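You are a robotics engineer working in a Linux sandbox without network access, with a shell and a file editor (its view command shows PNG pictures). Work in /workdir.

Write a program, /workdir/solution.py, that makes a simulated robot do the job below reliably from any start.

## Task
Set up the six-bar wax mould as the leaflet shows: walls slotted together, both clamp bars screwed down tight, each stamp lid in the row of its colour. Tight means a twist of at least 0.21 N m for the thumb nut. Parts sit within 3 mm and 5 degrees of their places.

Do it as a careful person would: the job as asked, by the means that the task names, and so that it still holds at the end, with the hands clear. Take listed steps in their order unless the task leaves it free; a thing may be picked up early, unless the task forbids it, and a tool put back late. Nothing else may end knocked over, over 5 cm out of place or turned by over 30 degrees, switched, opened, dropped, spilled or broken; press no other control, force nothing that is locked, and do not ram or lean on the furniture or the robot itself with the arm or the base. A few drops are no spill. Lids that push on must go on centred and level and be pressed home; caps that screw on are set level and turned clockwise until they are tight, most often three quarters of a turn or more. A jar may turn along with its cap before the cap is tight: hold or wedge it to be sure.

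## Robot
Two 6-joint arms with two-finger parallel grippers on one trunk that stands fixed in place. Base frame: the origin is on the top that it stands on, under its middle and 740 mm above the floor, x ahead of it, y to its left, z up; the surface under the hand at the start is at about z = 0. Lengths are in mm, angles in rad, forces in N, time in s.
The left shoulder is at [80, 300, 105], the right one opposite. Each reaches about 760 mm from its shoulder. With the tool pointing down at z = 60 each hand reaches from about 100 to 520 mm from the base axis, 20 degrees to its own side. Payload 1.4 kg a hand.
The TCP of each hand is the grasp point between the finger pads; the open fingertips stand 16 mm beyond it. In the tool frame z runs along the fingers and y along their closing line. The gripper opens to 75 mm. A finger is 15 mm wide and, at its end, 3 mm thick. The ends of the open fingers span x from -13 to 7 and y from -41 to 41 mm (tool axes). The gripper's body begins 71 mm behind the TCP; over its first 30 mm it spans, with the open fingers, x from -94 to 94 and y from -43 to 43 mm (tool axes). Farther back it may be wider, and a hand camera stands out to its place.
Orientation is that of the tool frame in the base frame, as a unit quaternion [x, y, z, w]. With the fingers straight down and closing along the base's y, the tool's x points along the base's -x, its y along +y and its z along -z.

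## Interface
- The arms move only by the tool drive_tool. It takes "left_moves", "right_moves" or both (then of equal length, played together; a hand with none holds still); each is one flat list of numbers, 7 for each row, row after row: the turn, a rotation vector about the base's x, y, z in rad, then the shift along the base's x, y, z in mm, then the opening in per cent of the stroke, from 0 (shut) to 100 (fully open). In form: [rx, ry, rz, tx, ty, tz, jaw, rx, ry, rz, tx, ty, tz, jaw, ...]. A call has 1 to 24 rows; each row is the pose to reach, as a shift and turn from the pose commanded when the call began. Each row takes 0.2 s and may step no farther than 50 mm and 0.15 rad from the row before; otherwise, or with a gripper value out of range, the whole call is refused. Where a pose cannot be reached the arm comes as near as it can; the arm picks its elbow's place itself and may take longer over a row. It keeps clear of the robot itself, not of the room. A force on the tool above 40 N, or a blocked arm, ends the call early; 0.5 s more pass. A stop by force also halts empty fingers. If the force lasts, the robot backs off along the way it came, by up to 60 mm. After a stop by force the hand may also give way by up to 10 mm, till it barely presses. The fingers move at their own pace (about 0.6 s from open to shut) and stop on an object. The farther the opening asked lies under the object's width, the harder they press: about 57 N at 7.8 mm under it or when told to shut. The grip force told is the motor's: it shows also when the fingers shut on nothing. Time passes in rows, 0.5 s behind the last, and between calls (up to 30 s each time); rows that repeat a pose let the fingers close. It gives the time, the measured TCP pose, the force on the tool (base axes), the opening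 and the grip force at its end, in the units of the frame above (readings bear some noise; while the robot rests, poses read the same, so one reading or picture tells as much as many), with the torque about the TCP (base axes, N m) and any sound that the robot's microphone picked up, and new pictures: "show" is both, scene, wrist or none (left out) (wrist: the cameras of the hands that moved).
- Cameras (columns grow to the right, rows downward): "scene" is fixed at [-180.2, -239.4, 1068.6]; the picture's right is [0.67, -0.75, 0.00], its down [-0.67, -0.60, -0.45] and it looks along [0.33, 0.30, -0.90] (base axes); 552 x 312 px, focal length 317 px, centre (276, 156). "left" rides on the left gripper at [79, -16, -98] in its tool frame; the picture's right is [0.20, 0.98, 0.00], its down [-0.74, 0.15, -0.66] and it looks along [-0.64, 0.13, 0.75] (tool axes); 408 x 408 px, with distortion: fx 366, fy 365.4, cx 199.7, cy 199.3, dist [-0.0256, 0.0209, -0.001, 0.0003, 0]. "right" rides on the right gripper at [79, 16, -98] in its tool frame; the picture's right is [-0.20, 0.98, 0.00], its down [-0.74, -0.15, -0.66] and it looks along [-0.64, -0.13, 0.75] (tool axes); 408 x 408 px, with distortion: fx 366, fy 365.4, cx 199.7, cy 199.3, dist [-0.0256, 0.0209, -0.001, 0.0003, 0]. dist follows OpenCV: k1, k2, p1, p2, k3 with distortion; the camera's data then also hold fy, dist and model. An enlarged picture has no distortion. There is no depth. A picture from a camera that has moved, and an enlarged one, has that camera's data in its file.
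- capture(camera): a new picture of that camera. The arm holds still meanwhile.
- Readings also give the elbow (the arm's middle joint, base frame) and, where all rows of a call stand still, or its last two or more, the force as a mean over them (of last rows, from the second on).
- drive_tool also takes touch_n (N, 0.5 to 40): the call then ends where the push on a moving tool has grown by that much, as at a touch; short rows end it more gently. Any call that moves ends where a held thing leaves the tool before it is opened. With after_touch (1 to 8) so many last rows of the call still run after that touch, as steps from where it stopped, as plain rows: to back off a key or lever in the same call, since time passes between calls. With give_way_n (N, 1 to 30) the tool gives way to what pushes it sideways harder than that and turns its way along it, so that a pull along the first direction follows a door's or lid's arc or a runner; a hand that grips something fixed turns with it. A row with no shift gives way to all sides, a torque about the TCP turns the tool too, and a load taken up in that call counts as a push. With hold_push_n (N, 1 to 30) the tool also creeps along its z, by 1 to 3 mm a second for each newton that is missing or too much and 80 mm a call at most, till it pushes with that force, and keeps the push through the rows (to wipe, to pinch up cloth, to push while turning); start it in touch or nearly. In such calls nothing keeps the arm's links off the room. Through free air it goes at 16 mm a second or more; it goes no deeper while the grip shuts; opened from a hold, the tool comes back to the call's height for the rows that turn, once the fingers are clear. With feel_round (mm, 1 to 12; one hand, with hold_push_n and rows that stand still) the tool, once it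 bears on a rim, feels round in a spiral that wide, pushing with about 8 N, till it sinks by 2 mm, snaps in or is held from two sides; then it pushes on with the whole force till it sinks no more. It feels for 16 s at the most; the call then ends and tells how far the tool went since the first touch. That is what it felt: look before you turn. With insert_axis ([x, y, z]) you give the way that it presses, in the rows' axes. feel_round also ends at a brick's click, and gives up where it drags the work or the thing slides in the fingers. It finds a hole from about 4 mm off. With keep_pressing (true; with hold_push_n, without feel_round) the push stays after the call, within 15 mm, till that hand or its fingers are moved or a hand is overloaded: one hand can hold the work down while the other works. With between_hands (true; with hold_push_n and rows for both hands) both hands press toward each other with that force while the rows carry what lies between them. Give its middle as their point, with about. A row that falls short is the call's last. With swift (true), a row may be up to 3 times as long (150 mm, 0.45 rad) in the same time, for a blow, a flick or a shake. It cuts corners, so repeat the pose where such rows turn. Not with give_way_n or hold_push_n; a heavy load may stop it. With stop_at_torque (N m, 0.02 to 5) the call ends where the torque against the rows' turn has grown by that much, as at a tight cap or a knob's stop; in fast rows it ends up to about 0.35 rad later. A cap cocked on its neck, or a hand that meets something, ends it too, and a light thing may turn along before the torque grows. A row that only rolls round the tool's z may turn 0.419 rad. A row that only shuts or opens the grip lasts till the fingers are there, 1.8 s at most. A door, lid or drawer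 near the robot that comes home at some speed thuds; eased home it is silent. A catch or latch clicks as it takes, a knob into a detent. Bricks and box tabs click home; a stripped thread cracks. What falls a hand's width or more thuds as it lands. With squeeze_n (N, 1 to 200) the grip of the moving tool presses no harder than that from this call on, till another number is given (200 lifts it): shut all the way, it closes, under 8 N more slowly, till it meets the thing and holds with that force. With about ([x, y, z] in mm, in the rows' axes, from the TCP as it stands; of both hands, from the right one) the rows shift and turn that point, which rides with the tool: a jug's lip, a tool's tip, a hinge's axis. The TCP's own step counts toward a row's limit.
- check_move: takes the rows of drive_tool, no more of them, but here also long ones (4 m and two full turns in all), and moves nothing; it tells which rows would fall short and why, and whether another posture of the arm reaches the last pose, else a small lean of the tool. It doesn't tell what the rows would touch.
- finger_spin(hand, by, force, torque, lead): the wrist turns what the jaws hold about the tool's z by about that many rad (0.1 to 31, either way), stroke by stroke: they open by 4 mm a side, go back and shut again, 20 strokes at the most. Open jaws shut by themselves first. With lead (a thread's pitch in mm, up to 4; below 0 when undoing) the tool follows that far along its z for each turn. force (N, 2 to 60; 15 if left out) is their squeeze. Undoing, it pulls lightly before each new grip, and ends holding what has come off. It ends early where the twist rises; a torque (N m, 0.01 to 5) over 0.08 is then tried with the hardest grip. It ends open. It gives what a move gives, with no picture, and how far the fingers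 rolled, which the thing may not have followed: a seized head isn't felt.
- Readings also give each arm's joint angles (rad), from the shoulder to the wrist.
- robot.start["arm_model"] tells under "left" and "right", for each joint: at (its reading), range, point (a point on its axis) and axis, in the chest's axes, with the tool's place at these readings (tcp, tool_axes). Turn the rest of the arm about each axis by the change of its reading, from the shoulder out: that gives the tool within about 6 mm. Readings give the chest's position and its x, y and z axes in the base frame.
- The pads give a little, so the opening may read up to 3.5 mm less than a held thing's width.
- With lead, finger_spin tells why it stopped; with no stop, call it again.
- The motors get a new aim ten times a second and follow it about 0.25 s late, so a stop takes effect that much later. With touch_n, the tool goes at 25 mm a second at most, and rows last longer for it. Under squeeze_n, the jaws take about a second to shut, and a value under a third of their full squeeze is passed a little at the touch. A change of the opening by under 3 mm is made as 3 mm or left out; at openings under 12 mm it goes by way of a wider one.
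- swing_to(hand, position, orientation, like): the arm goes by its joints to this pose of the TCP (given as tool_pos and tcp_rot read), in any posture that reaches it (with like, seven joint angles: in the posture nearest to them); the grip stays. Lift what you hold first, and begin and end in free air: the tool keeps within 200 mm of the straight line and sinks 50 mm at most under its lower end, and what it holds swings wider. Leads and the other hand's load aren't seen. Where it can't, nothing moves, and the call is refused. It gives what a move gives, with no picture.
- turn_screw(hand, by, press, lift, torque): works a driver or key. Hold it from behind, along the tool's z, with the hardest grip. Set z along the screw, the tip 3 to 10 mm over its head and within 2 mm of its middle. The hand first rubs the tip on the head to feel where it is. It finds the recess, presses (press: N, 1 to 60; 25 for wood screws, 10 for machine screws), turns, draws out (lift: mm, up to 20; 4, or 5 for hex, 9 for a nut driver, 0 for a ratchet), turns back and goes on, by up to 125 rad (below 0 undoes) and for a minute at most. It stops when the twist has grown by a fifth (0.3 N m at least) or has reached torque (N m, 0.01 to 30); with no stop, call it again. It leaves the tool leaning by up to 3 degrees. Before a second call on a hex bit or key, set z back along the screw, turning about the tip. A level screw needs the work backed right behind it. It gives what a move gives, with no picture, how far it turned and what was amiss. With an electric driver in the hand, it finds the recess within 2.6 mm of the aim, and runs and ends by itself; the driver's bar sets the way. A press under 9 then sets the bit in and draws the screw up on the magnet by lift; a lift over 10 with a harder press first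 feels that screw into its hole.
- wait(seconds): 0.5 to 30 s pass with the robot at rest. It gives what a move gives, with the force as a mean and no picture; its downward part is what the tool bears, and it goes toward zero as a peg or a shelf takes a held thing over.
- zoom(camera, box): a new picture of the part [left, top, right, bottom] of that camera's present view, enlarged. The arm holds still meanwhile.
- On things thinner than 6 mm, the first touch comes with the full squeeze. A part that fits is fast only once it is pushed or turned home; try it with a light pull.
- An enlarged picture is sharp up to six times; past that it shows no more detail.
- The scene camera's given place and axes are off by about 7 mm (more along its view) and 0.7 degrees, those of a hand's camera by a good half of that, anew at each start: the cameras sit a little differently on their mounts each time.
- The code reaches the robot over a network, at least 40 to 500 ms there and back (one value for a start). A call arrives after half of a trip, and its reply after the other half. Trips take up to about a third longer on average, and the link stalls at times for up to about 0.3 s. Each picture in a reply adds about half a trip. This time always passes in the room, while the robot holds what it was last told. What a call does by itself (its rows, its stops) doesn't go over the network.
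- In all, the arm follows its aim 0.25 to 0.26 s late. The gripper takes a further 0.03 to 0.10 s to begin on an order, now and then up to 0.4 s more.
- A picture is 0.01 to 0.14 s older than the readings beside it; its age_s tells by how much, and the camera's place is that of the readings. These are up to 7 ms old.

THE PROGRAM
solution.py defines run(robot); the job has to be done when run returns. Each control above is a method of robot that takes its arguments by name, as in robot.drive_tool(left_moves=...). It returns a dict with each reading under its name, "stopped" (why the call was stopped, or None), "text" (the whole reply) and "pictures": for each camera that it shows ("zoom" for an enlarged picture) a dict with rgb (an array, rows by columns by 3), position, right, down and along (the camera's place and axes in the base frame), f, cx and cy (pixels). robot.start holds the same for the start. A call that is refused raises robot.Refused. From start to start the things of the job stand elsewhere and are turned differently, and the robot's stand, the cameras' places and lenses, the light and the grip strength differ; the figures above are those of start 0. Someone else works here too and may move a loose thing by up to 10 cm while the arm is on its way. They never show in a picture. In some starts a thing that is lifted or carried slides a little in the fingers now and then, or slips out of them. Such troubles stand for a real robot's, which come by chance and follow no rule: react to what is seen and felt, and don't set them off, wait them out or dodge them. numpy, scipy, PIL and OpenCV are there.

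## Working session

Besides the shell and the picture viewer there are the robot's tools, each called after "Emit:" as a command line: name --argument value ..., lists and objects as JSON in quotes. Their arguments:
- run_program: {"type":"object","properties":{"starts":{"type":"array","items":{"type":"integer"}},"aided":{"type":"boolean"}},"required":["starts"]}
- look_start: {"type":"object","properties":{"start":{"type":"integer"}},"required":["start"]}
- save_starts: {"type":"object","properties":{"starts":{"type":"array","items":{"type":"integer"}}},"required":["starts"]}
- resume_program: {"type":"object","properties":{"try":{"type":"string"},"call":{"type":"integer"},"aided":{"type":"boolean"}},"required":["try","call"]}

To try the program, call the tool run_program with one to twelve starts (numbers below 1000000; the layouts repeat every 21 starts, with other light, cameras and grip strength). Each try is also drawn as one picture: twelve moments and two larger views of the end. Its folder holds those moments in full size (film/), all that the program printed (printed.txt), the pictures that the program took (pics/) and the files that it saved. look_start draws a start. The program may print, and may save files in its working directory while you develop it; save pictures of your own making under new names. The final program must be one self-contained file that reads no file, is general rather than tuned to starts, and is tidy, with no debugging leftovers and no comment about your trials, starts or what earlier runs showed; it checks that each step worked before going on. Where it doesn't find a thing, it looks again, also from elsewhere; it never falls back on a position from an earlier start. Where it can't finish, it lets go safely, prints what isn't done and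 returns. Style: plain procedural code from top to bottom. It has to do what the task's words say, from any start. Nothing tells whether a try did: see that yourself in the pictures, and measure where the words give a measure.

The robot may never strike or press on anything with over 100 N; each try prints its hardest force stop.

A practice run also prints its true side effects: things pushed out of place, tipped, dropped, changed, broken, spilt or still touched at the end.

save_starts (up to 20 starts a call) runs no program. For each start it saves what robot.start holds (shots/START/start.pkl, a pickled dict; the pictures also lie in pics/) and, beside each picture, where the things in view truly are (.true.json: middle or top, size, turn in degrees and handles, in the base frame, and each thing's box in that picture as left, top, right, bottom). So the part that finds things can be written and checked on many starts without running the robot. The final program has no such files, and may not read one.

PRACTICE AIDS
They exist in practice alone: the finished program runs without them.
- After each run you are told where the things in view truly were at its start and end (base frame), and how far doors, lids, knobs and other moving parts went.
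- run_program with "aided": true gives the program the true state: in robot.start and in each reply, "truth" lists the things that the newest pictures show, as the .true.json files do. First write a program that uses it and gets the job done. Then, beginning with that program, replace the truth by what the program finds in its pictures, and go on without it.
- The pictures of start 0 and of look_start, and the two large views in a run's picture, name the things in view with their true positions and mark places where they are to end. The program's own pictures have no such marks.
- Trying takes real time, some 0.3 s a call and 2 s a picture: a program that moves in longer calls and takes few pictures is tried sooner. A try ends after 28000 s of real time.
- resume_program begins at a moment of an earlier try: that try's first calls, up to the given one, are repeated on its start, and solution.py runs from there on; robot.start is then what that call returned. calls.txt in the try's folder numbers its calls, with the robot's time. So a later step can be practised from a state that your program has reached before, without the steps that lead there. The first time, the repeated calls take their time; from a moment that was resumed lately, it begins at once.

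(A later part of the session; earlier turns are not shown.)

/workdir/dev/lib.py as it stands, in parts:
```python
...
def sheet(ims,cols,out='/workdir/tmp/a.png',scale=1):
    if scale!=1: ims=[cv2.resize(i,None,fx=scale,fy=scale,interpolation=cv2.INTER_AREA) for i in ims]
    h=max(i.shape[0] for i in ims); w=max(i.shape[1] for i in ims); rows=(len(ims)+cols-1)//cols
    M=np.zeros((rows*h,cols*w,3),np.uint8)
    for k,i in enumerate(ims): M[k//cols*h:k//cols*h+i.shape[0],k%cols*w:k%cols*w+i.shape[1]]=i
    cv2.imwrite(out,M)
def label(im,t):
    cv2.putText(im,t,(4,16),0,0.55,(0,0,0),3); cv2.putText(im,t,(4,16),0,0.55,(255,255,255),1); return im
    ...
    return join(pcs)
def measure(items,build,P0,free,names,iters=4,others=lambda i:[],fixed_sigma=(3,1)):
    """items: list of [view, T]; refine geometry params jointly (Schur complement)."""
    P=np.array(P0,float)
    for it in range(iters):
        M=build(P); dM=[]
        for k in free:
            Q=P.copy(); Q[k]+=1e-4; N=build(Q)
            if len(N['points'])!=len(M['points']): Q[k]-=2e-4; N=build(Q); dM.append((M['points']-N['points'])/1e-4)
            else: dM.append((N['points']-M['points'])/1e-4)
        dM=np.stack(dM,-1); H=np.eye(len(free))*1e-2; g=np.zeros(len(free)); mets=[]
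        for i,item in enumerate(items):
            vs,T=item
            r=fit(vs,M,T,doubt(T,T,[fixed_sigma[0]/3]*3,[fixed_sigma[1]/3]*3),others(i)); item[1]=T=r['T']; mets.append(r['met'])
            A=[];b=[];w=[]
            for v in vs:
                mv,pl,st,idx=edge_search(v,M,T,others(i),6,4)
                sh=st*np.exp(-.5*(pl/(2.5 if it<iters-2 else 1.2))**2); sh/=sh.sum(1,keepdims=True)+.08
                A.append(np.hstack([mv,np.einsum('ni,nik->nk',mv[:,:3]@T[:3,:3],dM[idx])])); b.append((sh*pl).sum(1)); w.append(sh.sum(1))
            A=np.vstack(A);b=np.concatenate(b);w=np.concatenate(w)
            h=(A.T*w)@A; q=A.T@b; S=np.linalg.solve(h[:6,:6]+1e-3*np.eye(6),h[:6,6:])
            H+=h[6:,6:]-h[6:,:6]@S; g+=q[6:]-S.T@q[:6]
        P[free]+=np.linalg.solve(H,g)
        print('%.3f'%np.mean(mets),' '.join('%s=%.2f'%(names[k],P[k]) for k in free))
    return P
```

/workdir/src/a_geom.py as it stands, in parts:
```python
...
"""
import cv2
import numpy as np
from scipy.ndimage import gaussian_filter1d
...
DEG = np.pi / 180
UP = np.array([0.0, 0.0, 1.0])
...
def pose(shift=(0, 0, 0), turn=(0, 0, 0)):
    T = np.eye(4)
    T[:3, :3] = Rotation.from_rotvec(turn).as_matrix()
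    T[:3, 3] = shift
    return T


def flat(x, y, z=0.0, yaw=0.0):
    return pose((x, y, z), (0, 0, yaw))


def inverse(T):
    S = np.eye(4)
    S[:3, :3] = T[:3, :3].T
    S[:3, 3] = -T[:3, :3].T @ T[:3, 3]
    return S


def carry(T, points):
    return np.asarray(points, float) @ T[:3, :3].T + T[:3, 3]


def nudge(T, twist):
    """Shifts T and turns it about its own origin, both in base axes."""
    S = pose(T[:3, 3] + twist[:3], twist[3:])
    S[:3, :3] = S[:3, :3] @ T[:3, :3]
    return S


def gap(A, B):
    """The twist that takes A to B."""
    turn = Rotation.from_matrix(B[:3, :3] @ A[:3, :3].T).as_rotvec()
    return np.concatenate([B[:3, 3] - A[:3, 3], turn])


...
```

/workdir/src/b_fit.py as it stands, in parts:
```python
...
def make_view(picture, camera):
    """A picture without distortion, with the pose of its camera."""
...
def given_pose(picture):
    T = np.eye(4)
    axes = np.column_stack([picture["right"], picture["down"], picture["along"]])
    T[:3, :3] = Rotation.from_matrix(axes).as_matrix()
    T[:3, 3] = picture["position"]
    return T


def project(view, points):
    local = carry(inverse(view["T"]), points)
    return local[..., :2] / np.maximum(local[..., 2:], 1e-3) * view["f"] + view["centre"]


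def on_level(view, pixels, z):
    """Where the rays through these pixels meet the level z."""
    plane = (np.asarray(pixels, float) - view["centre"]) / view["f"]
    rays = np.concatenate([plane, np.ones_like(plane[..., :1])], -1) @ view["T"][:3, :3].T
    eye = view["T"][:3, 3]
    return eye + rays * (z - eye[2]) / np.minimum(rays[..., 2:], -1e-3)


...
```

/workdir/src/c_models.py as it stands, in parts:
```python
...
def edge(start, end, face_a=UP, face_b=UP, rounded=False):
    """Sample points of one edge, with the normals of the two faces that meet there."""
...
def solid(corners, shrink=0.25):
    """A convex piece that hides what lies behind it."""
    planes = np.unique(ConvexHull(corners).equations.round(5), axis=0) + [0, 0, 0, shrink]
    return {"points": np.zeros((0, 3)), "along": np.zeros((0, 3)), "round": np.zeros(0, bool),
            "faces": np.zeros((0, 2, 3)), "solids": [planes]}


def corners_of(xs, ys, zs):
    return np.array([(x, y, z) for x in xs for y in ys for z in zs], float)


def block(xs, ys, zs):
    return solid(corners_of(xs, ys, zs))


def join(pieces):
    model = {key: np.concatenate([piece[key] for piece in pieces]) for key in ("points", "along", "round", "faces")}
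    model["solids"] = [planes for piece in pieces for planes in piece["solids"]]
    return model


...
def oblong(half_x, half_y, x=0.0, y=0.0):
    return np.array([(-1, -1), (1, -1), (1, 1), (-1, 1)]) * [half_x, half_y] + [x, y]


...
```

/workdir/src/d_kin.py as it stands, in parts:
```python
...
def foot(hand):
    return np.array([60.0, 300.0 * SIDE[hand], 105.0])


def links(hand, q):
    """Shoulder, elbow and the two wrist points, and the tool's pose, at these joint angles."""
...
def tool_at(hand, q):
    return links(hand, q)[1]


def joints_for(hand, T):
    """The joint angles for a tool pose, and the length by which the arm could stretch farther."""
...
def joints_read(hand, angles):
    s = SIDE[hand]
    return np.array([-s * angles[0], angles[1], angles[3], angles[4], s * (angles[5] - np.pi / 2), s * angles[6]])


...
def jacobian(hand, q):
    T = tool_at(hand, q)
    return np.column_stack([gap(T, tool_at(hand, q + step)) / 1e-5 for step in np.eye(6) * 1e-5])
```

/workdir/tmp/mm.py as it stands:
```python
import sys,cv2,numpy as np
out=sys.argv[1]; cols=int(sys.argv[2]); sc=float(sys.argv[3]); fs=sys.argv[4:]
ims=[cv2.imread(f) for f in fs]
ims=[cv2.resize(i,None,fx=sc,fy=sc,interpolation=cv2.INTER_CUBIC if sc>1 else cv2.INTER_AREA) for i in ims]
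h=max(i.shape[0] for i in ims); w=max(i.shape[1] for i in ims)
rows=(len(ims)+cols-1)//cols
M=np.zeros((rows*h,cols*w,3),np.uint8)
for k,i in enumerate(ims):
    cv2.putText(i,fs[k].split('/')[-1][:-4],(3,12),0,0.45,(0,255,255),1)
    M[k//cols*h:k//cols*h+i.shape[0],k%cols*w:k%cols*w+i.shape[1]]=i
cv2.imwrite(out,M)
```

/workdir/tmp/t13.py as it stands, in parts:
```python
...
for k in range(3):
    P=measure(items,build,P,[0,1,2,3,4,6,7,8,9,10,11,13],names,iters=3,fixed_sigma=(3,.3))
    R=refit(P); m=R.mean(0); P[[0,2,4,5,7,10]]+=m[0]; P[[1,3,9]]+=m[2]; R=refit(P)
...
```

View /workdir/tmp/a.png

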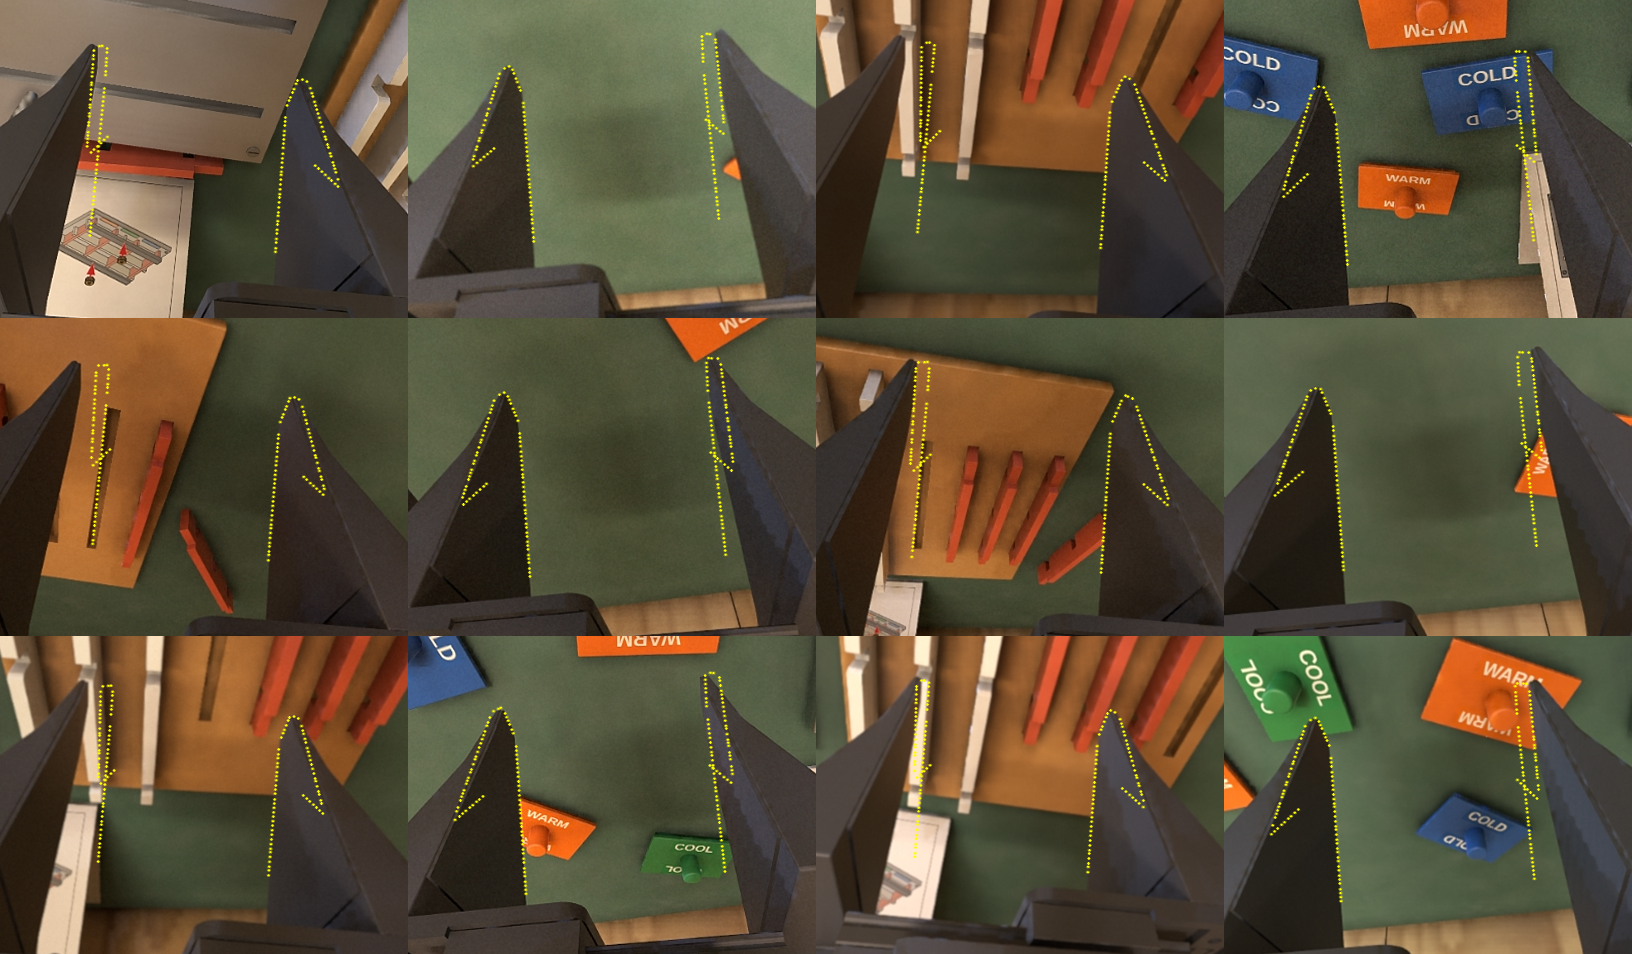

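```bash
cd /workdir; sed -i 's/def measure(items,build,P0,free,names,iters=4,others=lambda i:\[\],fixed_sigma=(3,1)):/def measure(items,build,P0,free,names,iters=4,others=lambda i:[],fixed_sigma=(3,1),damp=1e-2,pose_prior=1e-3):/; s/H=np.eye(len(free))\*1e-2/H=np.eye(len(free))*damp/; s/h\[:6,:6\]+1e-3\*np.eye(6)/h[:6,:6]+np.eye(6)*pose_prior/' dev/lib.py
sed -i 's/iters=3,fixed_sigma=(3,.3))/iters=4,fixed_sigma=(3,.3),damp=100,pose_prior=np.array([.1,.1,.1,1e5,1e5,1e5]))/' tmp/t13.py; python3 tmp/t13.py
```

```text
[-1.16 -0.52 -0.91  0.13  0.13  0.04  0.79] [-0.76  0.52  1.04 -0.3   0.2   0.09  0.82] [3.54 2.7  3.92 0.38 0.21 0.19 0.04] [0.66 0.69 0.73 0.74 0.74 0.76 0.76 0.77]
0.801 tipx=7.12 tipz=14.03 kinkx=-5.50 kinkz=14.12 farx=-46.04 oy0=40.77 ox1=7.00 oy1=45.52 oz1=-11.69 ox2=7.65 oy2=52.54 iy1=38.48
0.917 tipx=7.08 tipz=14.14 kinkx=-6.09 kinkz=14.02 farx=-47.08 oy0=40.85 ox1=7.29 oy1=44.95 oz1=-12.31 ox2=7.59 oy2=52.06 iy1=38.86
0.970 tipx=6.77 tipz=14.28 kinkx=-6.49 kinkz=13.83 farx=-47.91 oy0=40.85 ox1=7.26 oy1=44.78 oz1=-12.77 ox2=7.54 oy2=51.73 iy1=39.07
0.982 tipx=6.44 tipz=14.35 kinkx=-6.79 kinkz=13.66 farx=-48.48 oy0=40.73 ox1=7.15 oy1=44.78 oz1=-13.06 ox2=7.49 oy2=51.57 iy1=39.18
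[-0.35 -0.4   0.27 -0.04  0.22  0.11  0.98] [ 0.12  0.4   2.38  0.08  0.2  -0.05  0.99] [3.46 2.71 4.   0.19 0.13 0.19 0.03] [0.75 0.92 0.93 0.95 0.96 0.96 0.96 0.97]
[-0.28 -0.39 -0.58 -0.07  0.13  0.13  0.98] [ 0.19  0.37  1.56  0.11  0.1  -0.1   0.99] [3.47 2.71 4.   0.21 0.13 0.2  0.03] [0.72 0.94 0.94 0.94 0.95 0.95 0.95 0.95]
0.983 tipx=6.08 tipz=15.56 kinkx=-7.16 kinkz=14.94 farx=-49.19 oy0=40.51 ox1=7.02 oy1=44.67 oz1=-12.06 ox2=7.60 oy2=51.49 iy1=39.04
0.986 tipx=5.93 tipz=15.56 kinkx=-7.35 kinkz=14.90 farx=-49.53 oy0=40.42 ox1=6.99 oy1=44.68 oz1=-12.26 ox2=7.61 oy2=51.44 iy1=39.07
0.987 tipx=5.69 tipz=15.63 kinkx=-7.45 kinkz=14.72 farx=-49.88 oy0=40.45 ox1=6.91 oy1=44.69 oz1=-12.40 ox2=7.60 oy2=51.37 iy1=39.19
0.987 tipx=5.50 tipz=15.65 kinkx=-7.54 kinkz=14.58 farx=-50.14 oy0=40.42 ox1=6.84 oy1=44.74 oz1=-12.49 ox2=7.56 oy2=51.35 iy1=39.25
[ 0.14 -0.44 -0.88 -0.12  0.13  0.06  0.98] [ 0.61  0.44  1.23  0.16  0.11 -0.    0.99] [3.45 2.71 4.   0.24 0.13 0.18 0.03] [0.77 0.93 0.94 0.95 0.95 0.96 0.96 0.96]
[-0.25 -0.44 -0.99 -0.12  0.12  0.07  0.98] [ 0.23  0.44  1.12  0.16  0.1  -0.01  0.99] [3.45 2.71 4.   0.23 0.12 0.18 0.03] [0.77 0.94 0.94 0.95 0.95 0.96 0.96 0.96]
0.987 tipx=5.86 tipz=15.76 kinkx=-7.30 kinkz=14.71 farx=-49.97 oy0=40.30 ox1=7.20 oy1=44.74 oz1=-12.39 ox2=7.91 oy2=51.38 iy1=39.23
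0.987 tipx=5.85 tipz=15.72 kinkx=-7.36 kinkz=14.68 farx=-50.11 oy0=40.25 ox1=7.16 oy1=44.77 oz1=-12.42 ox2=7.87 oy2=51.39 iy1=39.25
0.987 tipx=5.70 tipz=15.74 kinkx=-7.37 kinkz=14.56 farx=-50.33 oy0=40.33 ox1=7.10 oy1=44.77 oz1=-12.48 ox2=7.85 oy2=51.37 iy1=39.34
0.987 tipx=5.61 tipz=15.74 kinkx=-7.41 kinkz=14.44 farx=-50.51 oy0=40.33 ox1=7.06 oy1=44.79 oz1=-12.51 ox2=7.82 oy2=51.37 iy1=39.39
[-0.14 -0.44 -0.9  -0.13  0.11  0.03  0.98] [0.33 0.44 1.21 0.17 0.09 0.03 0.99] [3.45 2.71 4.01 0.24 0.12 0.18 0.03] [0.76 0.94 0.94 0.94 0.95 0.96 0.97 0.97]
[-0.24 -0.44 -1.01 -0.13  0.1   0.03  0.98] [0.23 0.44 1.11 0.17 0.07 0.02 0.99] [3.45 2.71 4.   0.24 0.13 0.18 0.03] [0.76 0.93 0.93 0.94 0.96 0.96 0.97 0.97]
[  5.71  15.89  -7.32  14.6  -50.42   6.35  40.33   7.15  44.79 -12.35   7.91  51.37  37.5   39.39]
```

View /workdir/tmp/a.png

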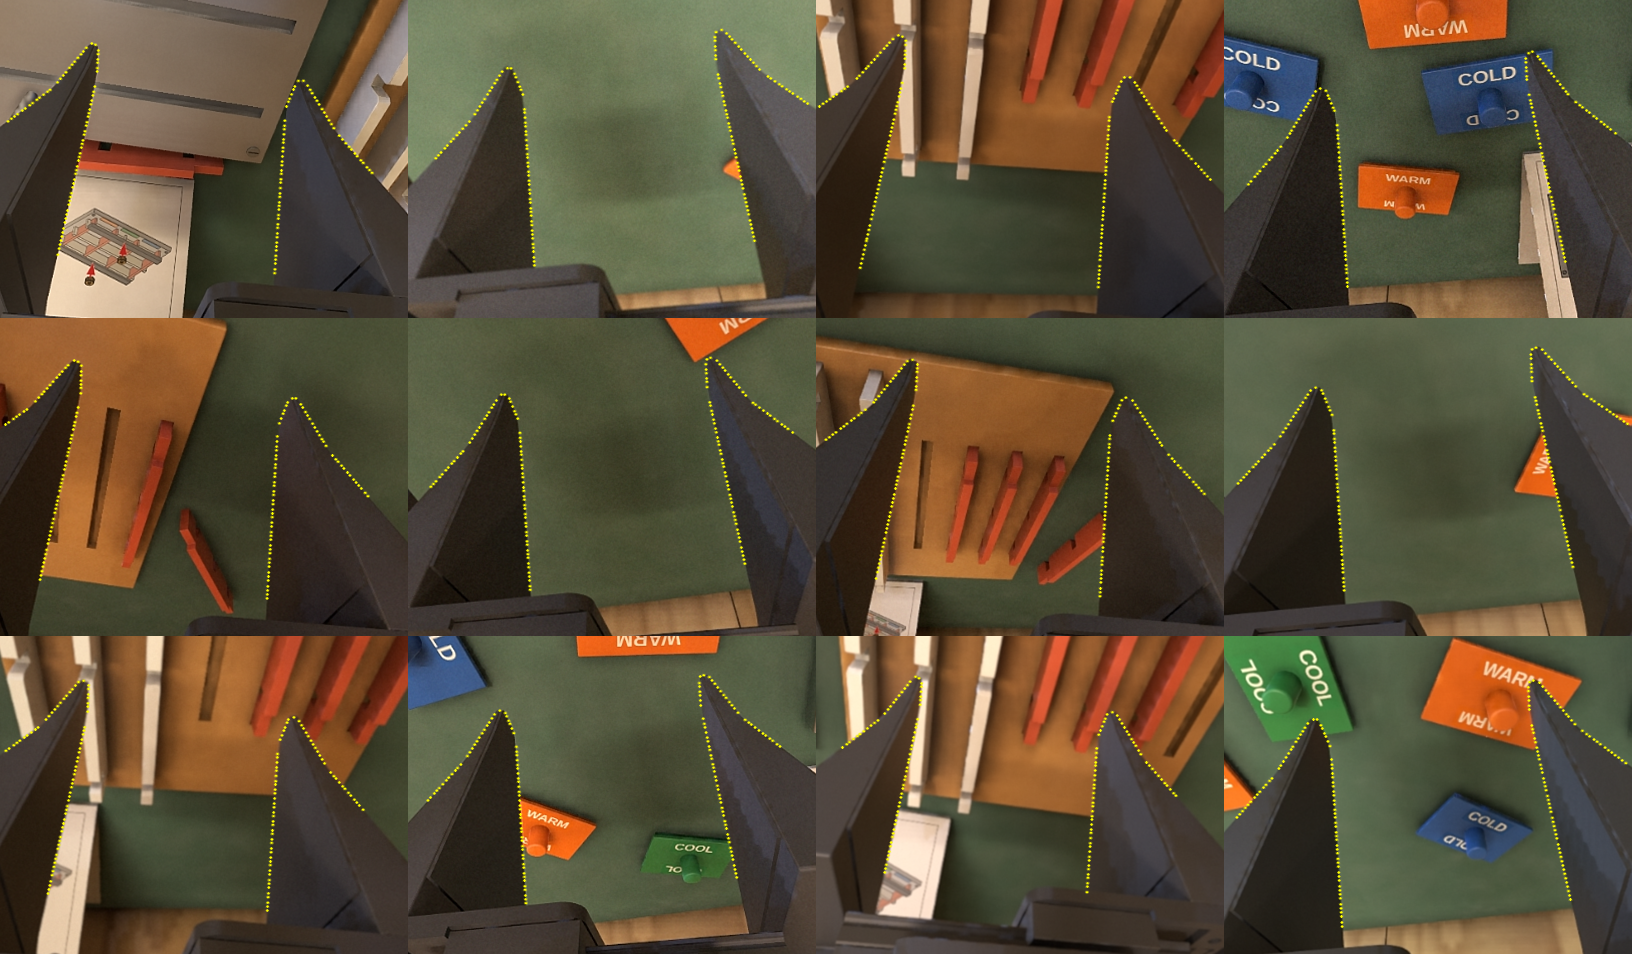

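```bash
cd /workdir; cat > tmp/t14.py <<'E'
import sys,json; sys.path.insert(0,'dev')
from lib import *
def truth(s):
    T={}
    for c in ['scene','left','right']:
        for t in json.load(open(f'shots/{s}/pics/000_{c}.true.json'))['things']: T[(t['name'],tuple(t['centre']))]=t
    return list(T.values())
print({t['name'] for s in range(21) for t in truth(s)})
ims=[]
for s in [0,1,3,5,13,17,18,20,26]:
    d=pickle.load(open(f'shots/{s}/start.pkl','rb')); p=d['pictures']['scene']; v=make_view(p,given_pose(p))
    L=sorted([t['centre'] for t in truth(s) if t['name']=='long mould wall'],key=lambda c:c[1]); px,py=L[-1][0]+24,L[-1][1]-284
    im=v['rgb'][:,:,::-1].copy()
    def line(P,c,closed=True):
        U=project(v,np.array(P,float)); cv2.polylines(im,[np.round(U*16).astype(np.int32)],closed,c,1,cv2.LINE_AA,4)
    line([(px+135,py-135,0),(px+135,py+265,0),(px+375,py+265,266),(px+375,py-135,266)],(0,255,255))
    line([(px+x,py+y,16) for x,y in oblong(109.5,164.7)],(255,0,255))
    line([(20,0,0),(20,0,150),(-100,0,500)],(255,255,0),False)
    line([(-100,-600,0),(800,-600,0),(800,950,0),(-100,950,0)],(0,0,255))
    ims.append(label(im,str(s)))
sheet(ims,3)
E
python3 tmp/t14.py
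```

```text
{'stamp lid', 'long mould wall', 'short mould wall', 'clamp bar', 'thumb nut'}
```

View /workdir/tmp/a.png

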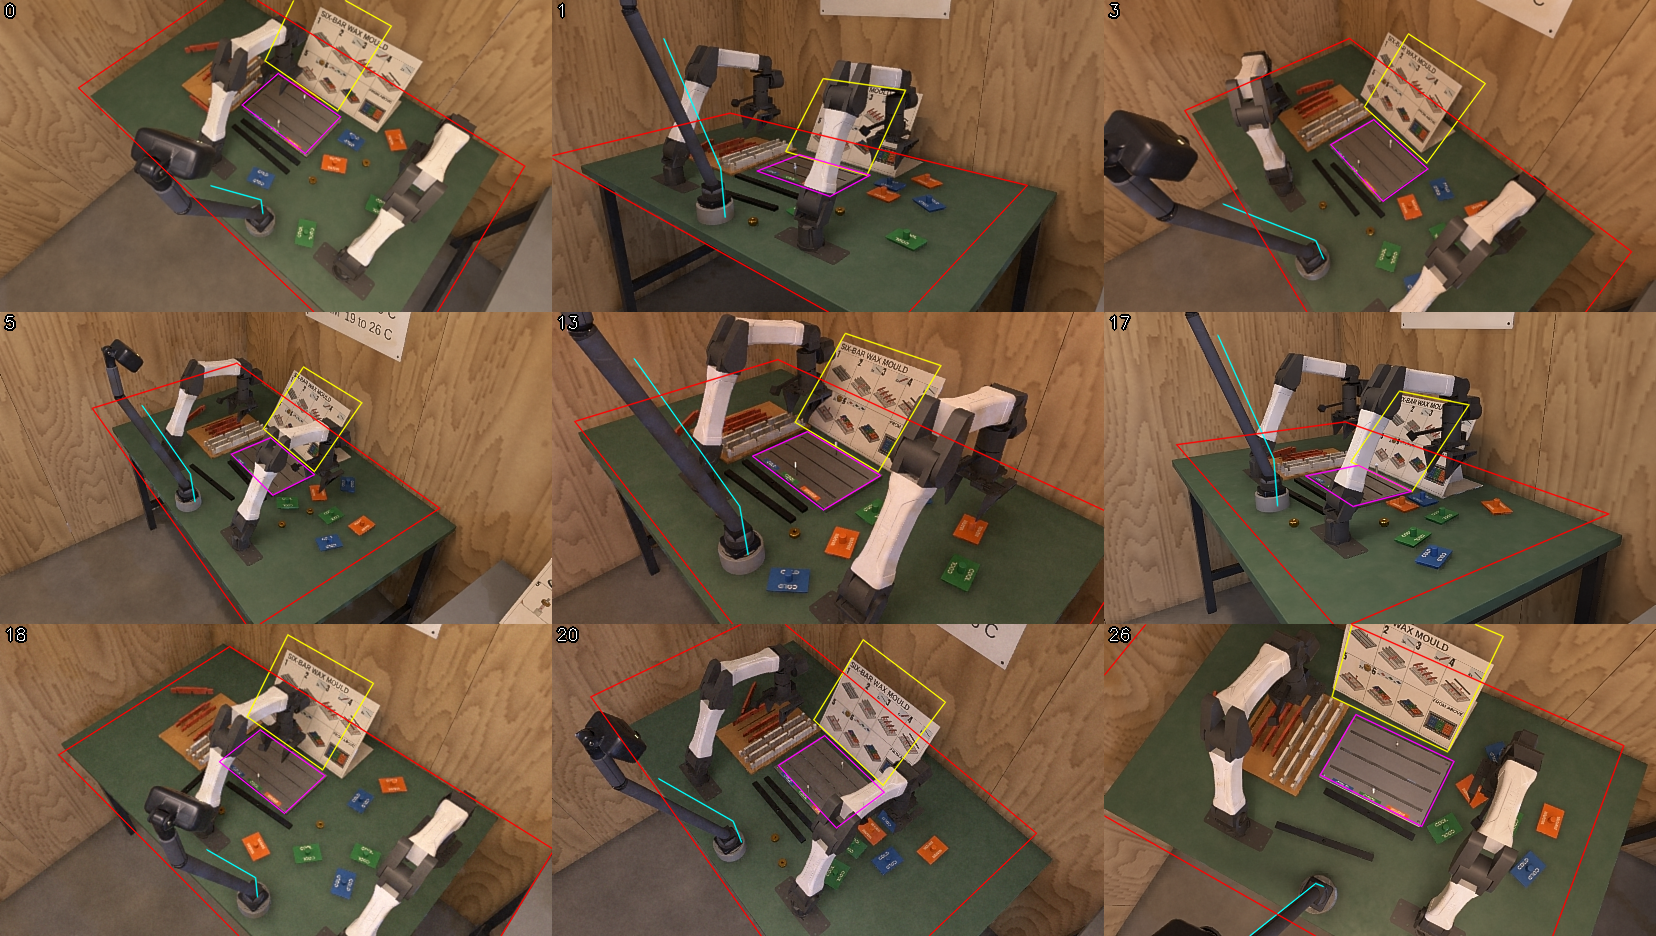

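```bash
cd /workdir; python3 tmp/mm.py tmp/a.png 2 1.6 shots/13/pics/000_scene.png shots/34/pics/000_scene.png shots/3/pics/000_scene.png shots/24/pics/000_scene.png
```

```text
(no output)
```

View /workdir/tmp/a.png

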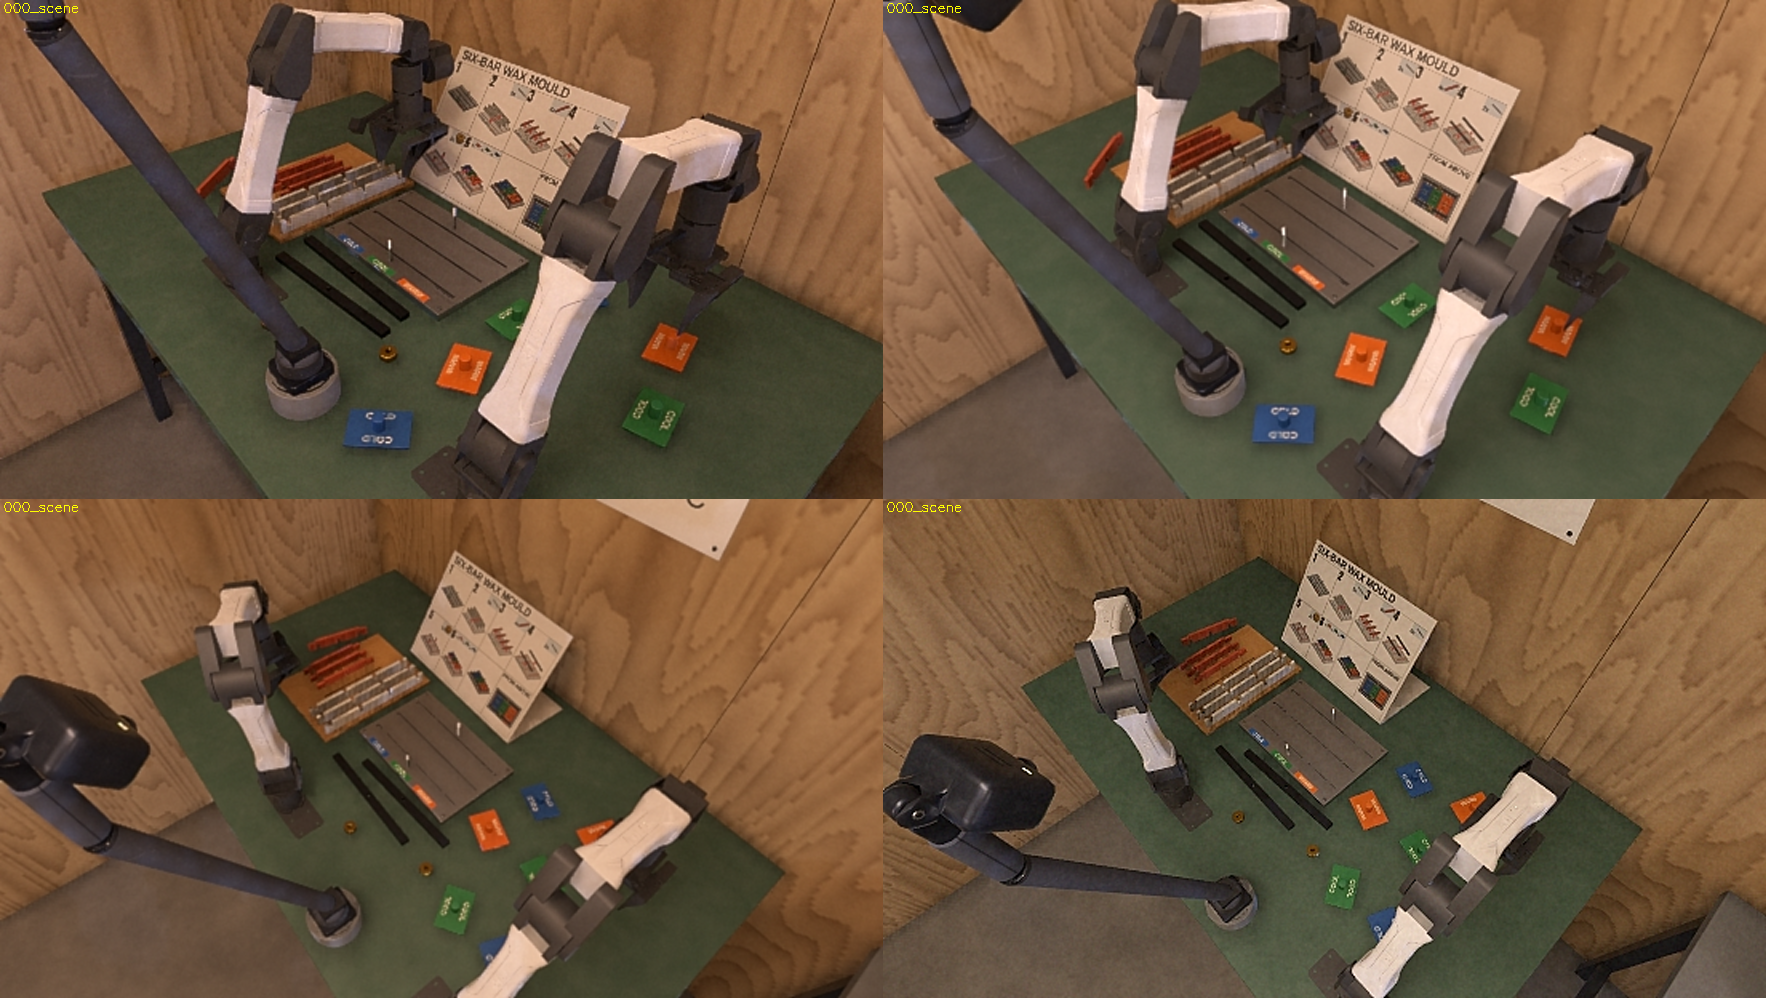

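```bash
cd /workdir; cat > tmp/t15.py <<'E'
import sys,json; sys.path.insert(0,'dev')
from lib import *
V={}
for s in (3,24,13,34):
    p=pickle.load(open(f'shots/{s}/start.pkl','rb'))['pictures']['scene']; V[s]=make_view(p,given_pose(p))
off={13:(0,0),34:(883,0),3:(0,499),24:(883,499)}
px=lambda s,u:(np.array(u)-off[s]+.5)/1.6-.5
def quad(P):
    x,y,yaw,w,L,ph=P; return carry(flat(x,y,0,yaw),[(0,w/2,0),(0,-w/2,0),(L*np.sin(ph),w/2,L*np.cos(ph)),(L*np.sin(ph),-w/2,L*np.cos(ph))])
for s,U in ((3,[(411,653),(508,741),(456,551),(573,634)]),(24,[(1282,641),(1382,724),(1318,541),(1437,620)])):
    r=least_squares(lambda P:(project(V[s],quad(P))-[px(s,u) for u in U]).ravel(),[550,200,0,400,300,.6]); print(s,r.x,np.degrees(r.x[[2,5]]),r.cost)
obs=[(3,(100,838)),(24,(1012,868)),(13,(45,30)),(34,(952,122))]
print(least_squares(lambda P:np.concatenate([project(V[s],P)-px(s,u) for s,u in obs]),[-100,0,400]).x)
obs=[(3,(333,912)),(24,(1232,897)),(13,(298,355)),(34,(1207,360))]
print(least_squares(lambda P:np.concatenate([project(V[s],P)-px(s,u) for s,u in obs]),[0,0,50]).x)
print(on_level(V[3],[px(3,u) for u in [(142,680),(395,570),(785,870),(333,947),(305,920),(360,920),(300,838),(322,822)]],0))
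print(on_level(V[34],[px(34,u) for u in [(935,178),(1210,417),(1318,467),(1348,437),(1185,290)]],0))
E
python3 tmp/t15.py
```

```text
3 [562.35 323.93  -0.02 411.84 304.09   0.54] [-1.16 31.1 ] 0.13875661530886718
24 [587.73 327.2   -0.01 413.25 303.12   0.5 ] [-0.35 28.73] 0.21251528381560794
[-158.07    0.82  548.04]
[  3.25 -11.03  87.6 ]
[[ -77.72  908.64    0.  ]
 [ 771.81  895.53   -0.  ]
 [ 771.46 -492.49    0.  ]
 [ -41.63  -33.14    0.  ]
 [ -57.42   45.08    0.  ]
 [  26.22  -22.61    0.  ]
 [  22.72  208.1     0.  ]
 [  80.12  212.11    0.  ]]
[[-112.19  834.41    0.  ]
 [ -21.73  -38.15    0.  ]
 [  41.45 -203.95    0.  ]
 [ 103.79 -199.75    0.  ]
 [  94.42  199.17   -0.  ]]
```

```bash
cd /workdir; cat > src/e_room.py <<'E'


# ---------------------------------------------------------------- shapes, for keeping clear

FINGER_Z = np.array([-58.0, -30.0, -12.4, 16.0])
FINGER_FAR, FINGER_NEAR = np.array([-67.0, -44.0, -29.5, -7.0]), np.array([11.0, 8.0, 7.2, 6.3])
FINGER_BACK = np.array([28.0, 14.0, 7.3, 2.9])


def finger_outline():
    """What the hand's camera shows of the fully open fingers."""
    line = np.array([(-50.4, 39.4, -38), (-7.3, 37.5, 14.6), (5.7, 37.5, 15.9), (6.35, 40.3, 15.9),
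                     (7.15, 44.8, -12.35), (7.9, 51.4, -30)])
    return join([edge(a * flip, b * flip, -UP, -UP) for flip in ([1, 1, 1], [1, -1, 1]) for a, b in zip(line, line[1:])])


def finger_points(opening, heights, grown=0.0, apart=100.0):
    points = []
    for z in heights:
        far, near, back = (np.interp(z, FINGER_Z, side) for side in (FINGER_FAR, FINGER_NEAR, FINGER_BACK))
        for x in np.linspace(far - grown, near + grown, 2 + int((near - far) / apart)):
            points += [(x, opening / 2 - grown, z), (x, opening / 2 + back + grown, z)]
    return np.array(points)


@cache
def hand_screen(opening):
    """What the hand hides from its own camera."""
    pieces = [solid(finger_points(opening, heights, 1.2) * [1, side, 1])
              for side in (1, -1) for heights in ((17.2, -12.4), (-12, -30), (-29.6, -58))]
    return join(pieces + [block((-94, 14), (-60, 60), (-110, -57))])


@cache
def hand_points(opening):
    finger = finger_points(opening, (16, 10, 4, -3, -12, -21, -30, -44, -58), apart=7)
    body = corners_of((-94, -60, -25, 12), (-85, -43, 0, 43, 85), (-62, -100))
    camera = [(x, y, z) for x, z in ((96, -82), (112, -102), (78, -131), (40, -110)) for y in (-38, -19, 0, 19, 38)]
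    return np.vstack([finger, finger * [1, -1, 1], body, camera])


def box(T, xs, ys, zs):
    low, high = np.array([xs, ys, zs], float).T
    return T @ pose((low + high) / 2), (high - low) / 2


def rod(start, end, radius):
    way = np.subtract(end, start)
    turn = Rotation.align_vectors([way], [UP])[0].as_rotvec()
    return box(pose(start, turn), (-radius, radius), (-radius, radius), (-radius / 2, np.linalg.norm(way) + radius / 2))


BOXES = {
    "plate": [((-109.5, 109.5), (-164.7, 164.7), (0, PLATE_TOP))] + [((x - 4, x + 4), (-4, 4), (0, STUD_TOP)) for x in STUDS],
    "leaflet": [((0, 25), (-215, 215), (0, 310))],
    "long wall": [((-151, 151), (-4, 4), (0, 34))],
    "short wall": [((-89, 89), (-4, 4), (0, 22)), ((-67.4, 67.4), (-4, 4), (0, 28))],
    "bar": [((-147, 147), (-10, 10), (0, 12))],
    "nut": [((-13, 13), (-13, 13), (0, 17))],
    "lid": [((-43.5, 43.5), (-30, 30), (0, 10)), ((-9, 9), (-9, 9), (0, 32))],
}
STAND = [box(np.eye(4), (-2000, 2000), (-2000, 2000), (-500, 0)), box(np.eye(4), (-55, 45), (-50, 50), (0, 90)),
         rod((0, 0, 85), (-158, 0, 548), 32)]
STAND += [box(flat(60, y), *size) for y in (-300, 300) for size in (((-55, 55), (-55, 55), (0, 165)), ((-38, 38), (-102, 102), (0, 12)))]


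@cache
def part_points(kind):
    sides = [[np.linspace(a, b, 2 + int((b - a) / 25)) for a, b in size] for size in BOXES[kind]]
    return np.vstack([corners_of(*side) for side in sides])


def distances(points, boxes):
    """From each point to the nearest box; below zero inside."""
    frames, halves = np.array([T for T, _ in boxes]), np.array([half for _, half in boxes])
    beyond = np.abs((points - frames[:, None, :3, 3]) @ frames[:, :3, :3]) - halves[:, None]
    return (np.linalg.norm(np.maximum(beyond, 0), axis=2) + np.minimum(beyond.max(2), 0)).min(0)


def arm_boxes(arm):
    bends, tool = links(arm["hand"], arm["q"])
    return [rod(a, b, 45) for a, b in zip(bends, bends[1:])] + [box(tool, (-94, 112), (-85, 85), (-170, 16))]


def obstacles(job, arm, leave_out=None):
    things = [thing for thing in job["things"] if thing is not leave_out and thing is not arm["held"]]
    boxes = [box(thing["T"], *size) for thing in things for size in BOXES[thing["kind"]]]
    return STAND + boxes + [part for other in job["arms"] if other is not arm for part in arm_boxes(other)]


def room_at(arm, q, boxes, opening=75, load=None):
    """The least gap between the arm, with its load (points in the tool frame), and the boxes."""
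    bends, tool = links(arm["hand"], q + arm["error"][:6])
    tool = arm["base"] @ tool @ arm["tip"]
    points = hand_points(round(opening))
    points = carry(tool, points if load is None else np.vstack([points, load]))
    spine = np.vstack([np.linspace(bends[1], bends[2], 7), np.linspace(bends[3], carry(tool, (-OFFSET, 0, -110)), 3)])
    upper = bends[1] - bends[0]
    along = np.clip((points - bends[0]) @ upper / UPPER_ARM ** 2, 0, 1)
    own = np.linalg.norm(points - bends[0] - np.outer(along, upper), axis=1).min() - 55
    gaps = distances(np.vstack([points, spine]), boxes)
    return min(gaps[:len(points)].min(), gaps[len(points):].min() - 45, own)
E
cat > src/f_move.py <<'E'


# ---------------------------------------------------------------- moving an arm

TUCKED = np.array([0.0, -0.1, 1.5, 1.3, 0.0, 0.0])


def new_arm(robot, hand):
    q = joints_read(hand, robot.start[hand + "_joint angles"])
    mount = inverse(tool_at(hand, q)) @ given_pose(robot.start["pictures"][hand])
    arm = {"hand": hand, "q": q, "aim": q, "jaw": 75.0, "opening": 75.0, "held": None, "grip": None, "mount": mount}
    set_error(arm, np.zeros(18))
    return arm


def set_error(arm, error):
    """How the arm differs from its readings: at its six joints, at its foot and at its tool."""
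    arm["error"] = error
    arm["base"] = pose(foot(arm["hand"])) @ pose(error[6:9], error[9:12]) @ pose(-foot(arm["hand"]))
    arm["tip"] = pose(error[12:15], error[15:18])


def tool_of(arm, q=None):
    """Where the tool truly is at the joint readings q, or now."""
    return arm["base"] @ tool_at(arm["hand"], (arm["q"] if q is None else q) + arm["error"][:6]) @ arm["tip"]


def solve(arm, T):
    """The joint readings that put the tool at T, and their margin to the arm's limits in about mm."""
    q, spare = joints_for(arm["hand"], inverse(arm["base"]) @ T @ inverse(arm["tip"]))
    q = q - arm["error"][:6]
    stretch = UPPER_ARM + FOREARM - 2 * np.sqrt(UPPER_ARM * FOREARM) * np.cos((q[2] - CRANK) / 2)
    return q, min(min(spare, stretch) - 8, 300 * np.minimum(q - LOWEST, HIGHEST - q).min())


def play_of(arm, q):
    """How far the command must lead each joint before friction lets it move."""
    reach = np.linalg.norm((links(arm["hand"], q)[0][3] - foot(arm["hand"]))[:2])
    return np.array([4.0, 0.036 * reach, 7.0, 4.5, 5.8, 6.0]) / 1000


def note(job, reply):
    for arm in job["arms"]:
        arm["q"] = joints_read(arm["hand"], reply[arm["hand"] + "_joint angles"])
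        arm["opening"] = reply[arm["hand"] + "_opening"]
    return reply


def send(job, arm, aims, **options):
    """Sends joint aims as rows. Returns why they were stopped, or None."""
    for first in range(0, len(aims), 24):
        start, rows = tool_at(arm["hand"], arm["aim"]), []
        for aim in aims[first:first + 24]:
            step = gap(start, tool_at(arm["hand"], aim))
            rows += [*step[3:], *step[:3], arm["jaw"] / 0.75]
        moves = {arm["hand"] + "_moves": [float(number) for number in rows]}
        reply = note(job, job["robot"].drive_tool(**moves, show="none", **options))
        arm["aim"] = arm["q"] if reply["stopped"] else aim
        if reply["stopped"]:
            return reply["stopped"]
    return None


def paced(arm, path, pace):
    """Rows along a path of joint angles, at most `pace` mm apart and slower toward its ends."""
    fine = np.vstack([np.linspace(a, b, 2 + int(np.abs(b - a).max() / 0.1))[:-1] for a, b in zip(path, path[1:])] + [path[-1]])
    poses = [tool_at(arm["hand"], q) for q in fine]
    steps = np.array([gap(a, b) for a, b in zip(poses, poses[1:])])
    size = np.maximum(np.linalg.norm(steps[:, :3], axis=1), 330 * np.linalg.norm(steps[:, 3:], axis=1))
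    along = np.concatenate([[0], np.cumsum(size + 1e-6)])
    share = np.linspace(0, 1, 2 + int(1.3 * along[-1] / pace))[1:]
    share -= 0.3 * np.sin(2 * np.pi * share) / (2 * np.pi)
    return np.column_stack([np.interp(share * along[-1], along, column) for column in fine.T])


def follow(job, arm, path, pace, **options):
    """Moves through free air along joint angles, leading each joint by its play."""
    lead, last, aims = arm["aim"] - arm["q"], arm["q"], []
    for q in paced(arm, [arm["q"]] + list(path), pace):
        play = play_of(arm, q)
        lead = np.clip(lead + 6 * (q - last), -play, play)
        aims.append(q + lead)
        last = q
    stopped = send(job, arm, aims + aims[-1:], **options)
    if not stopped:
        arm["aim"] = arm["q"] + lead
    return stopped


def glide(job, arm, T, pace=15, **options):
    """Moves the tool in a straight line."""
    start = tool_of(arm)
    step = gap(start, T)
    return follow(job, arm, [solve(arm, nudge(start, step * share))[0] for share in (0.25, 0.5, 0.75, 1)], pace, **options)


def trim(job, arm, T, allowed):
    """One small step toward T, by those joints that gain more than their stick and slip loses."""
    effect = jacobian(arm["hand"], arm["q"]) / np.asarray(allowed)[:, None]
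    miss = gap(tool_of(arm), T) / allowed
    jolt = (effect ** 2).sum(0) * np.array([2.3, 3.8, 4.0, 3.0, 2.3, 2.7]) ** 2 / 1e6
    options = []
    for used in np.array(list(product((0.0, 1.0), repeat=6))[1:]):
        step = np.linalg.lstsq(effect * used, miss, rcond=None)[0] * used
        options.append((((effect @ step - miss) ** 2).sum() + jolt @ used, step))
    step = min(options, key=lambda option: option[0])[1]
    play = play_of(arm, arm["q"])
    lead = np.where(step != 0, np.sign(step) * play, np.clip(arm["aim"] - arm["q"], -play / 2, play / 2))
    before = arm["q"]
    send(job, arm, [before + step + lead] * 2)
    arm["aim"] = np.where(np.abs(arm["q"] - before) > 0.003, arm["q"] + lead, arm["aim"])


def settle(job, arm, T, allowed, tries=5):
    """Trims till the tool is at T within what is allowed (three shifts, three turns)."""
    for _ in range(tries):
        miss = gap(tool_of(arm), T)
        if (np.abs(miss) < allowed).all():
            return True
        if np.linalg.norm(miss[:3]) > 12 or np.linalg.norm(miss[3:]) > 3 * DEG:
            glide(job, arm, T)
        else:
            trim(job, arm, T, allowed)
    return bool((np.abs(gap(tool_of(arm), T)) < allowed).all())


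def within(side, height, tilt, yaw):
    return np.array([side, side, height, tilt * DEG, tilt * DEG, yaw * DEG])


def set_jaw(job, arm, opening, **options):
    arm["jaw"] = opening
    send(job, arm, [arm["aim"]] * 2, **options)


def load_of(arm):
    return None if arm["held"] is None else carry(arm["grip"], part_points(arm["held"]["kind"]))


def travel(job, arm, goal):
    """Goes to the joint angles `goal`, drawing the arm in as far as the things on the way ask."""
    boxes, load = obstacles(job, arm), load_of(arm)
    best = None
    for draws in sorted(product((0, 0.3, 0.6, 1), repeat=2), key=sum):
        path = [arm["q"]] + [q + draw * (TUCKED - q) * [0, 1, 1, 1, 0.5, 0] for q, draw in zip((arm["q"], goal), draws)] + [goal]
        stations = np.vstack([arm["q"], paced(arm, path, 35)])
        rooms = np.array([room_at(arm, q, boxes, arm["opening"], load) for q in stations])
        index = np.arange(len(rooms))
        wanted = np.minimum(np.minimum(rooms[0] - 3 + 4 * index, rooms[-1] - 3 + 4 * index[::-1]), 30)
        lack = (wanted - rooms).max()
        if best is None or lack < best[0]:
            best = lack, path
        if lack <= 0:
            break
    stopped = follow(job, arm, best[1][1:], 40 if arm["held"] is None else 28)
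    return not stopped and np.abs(arm["q"] - goal).max() < 0.1


def park(job, arm):
    place = TUCKED + [1.1 * SIDE[arm["hand"]], 0, 0, 0, 0, 0]
    if np.abs(arm["q"] - place).max() > 0.1:
        travel(job, arm, place)
E
python3 - <<'E'
import re
p='/workdir/src/a_geom.py'; s=open(p).read()
s=s.replace('import cv2\n','from functools import cache\nfrom itertools import product\n\nimport cv2\n'); open(p,'w').write(s)
E
python3 --version
```

```text
Python 3.13.15
```

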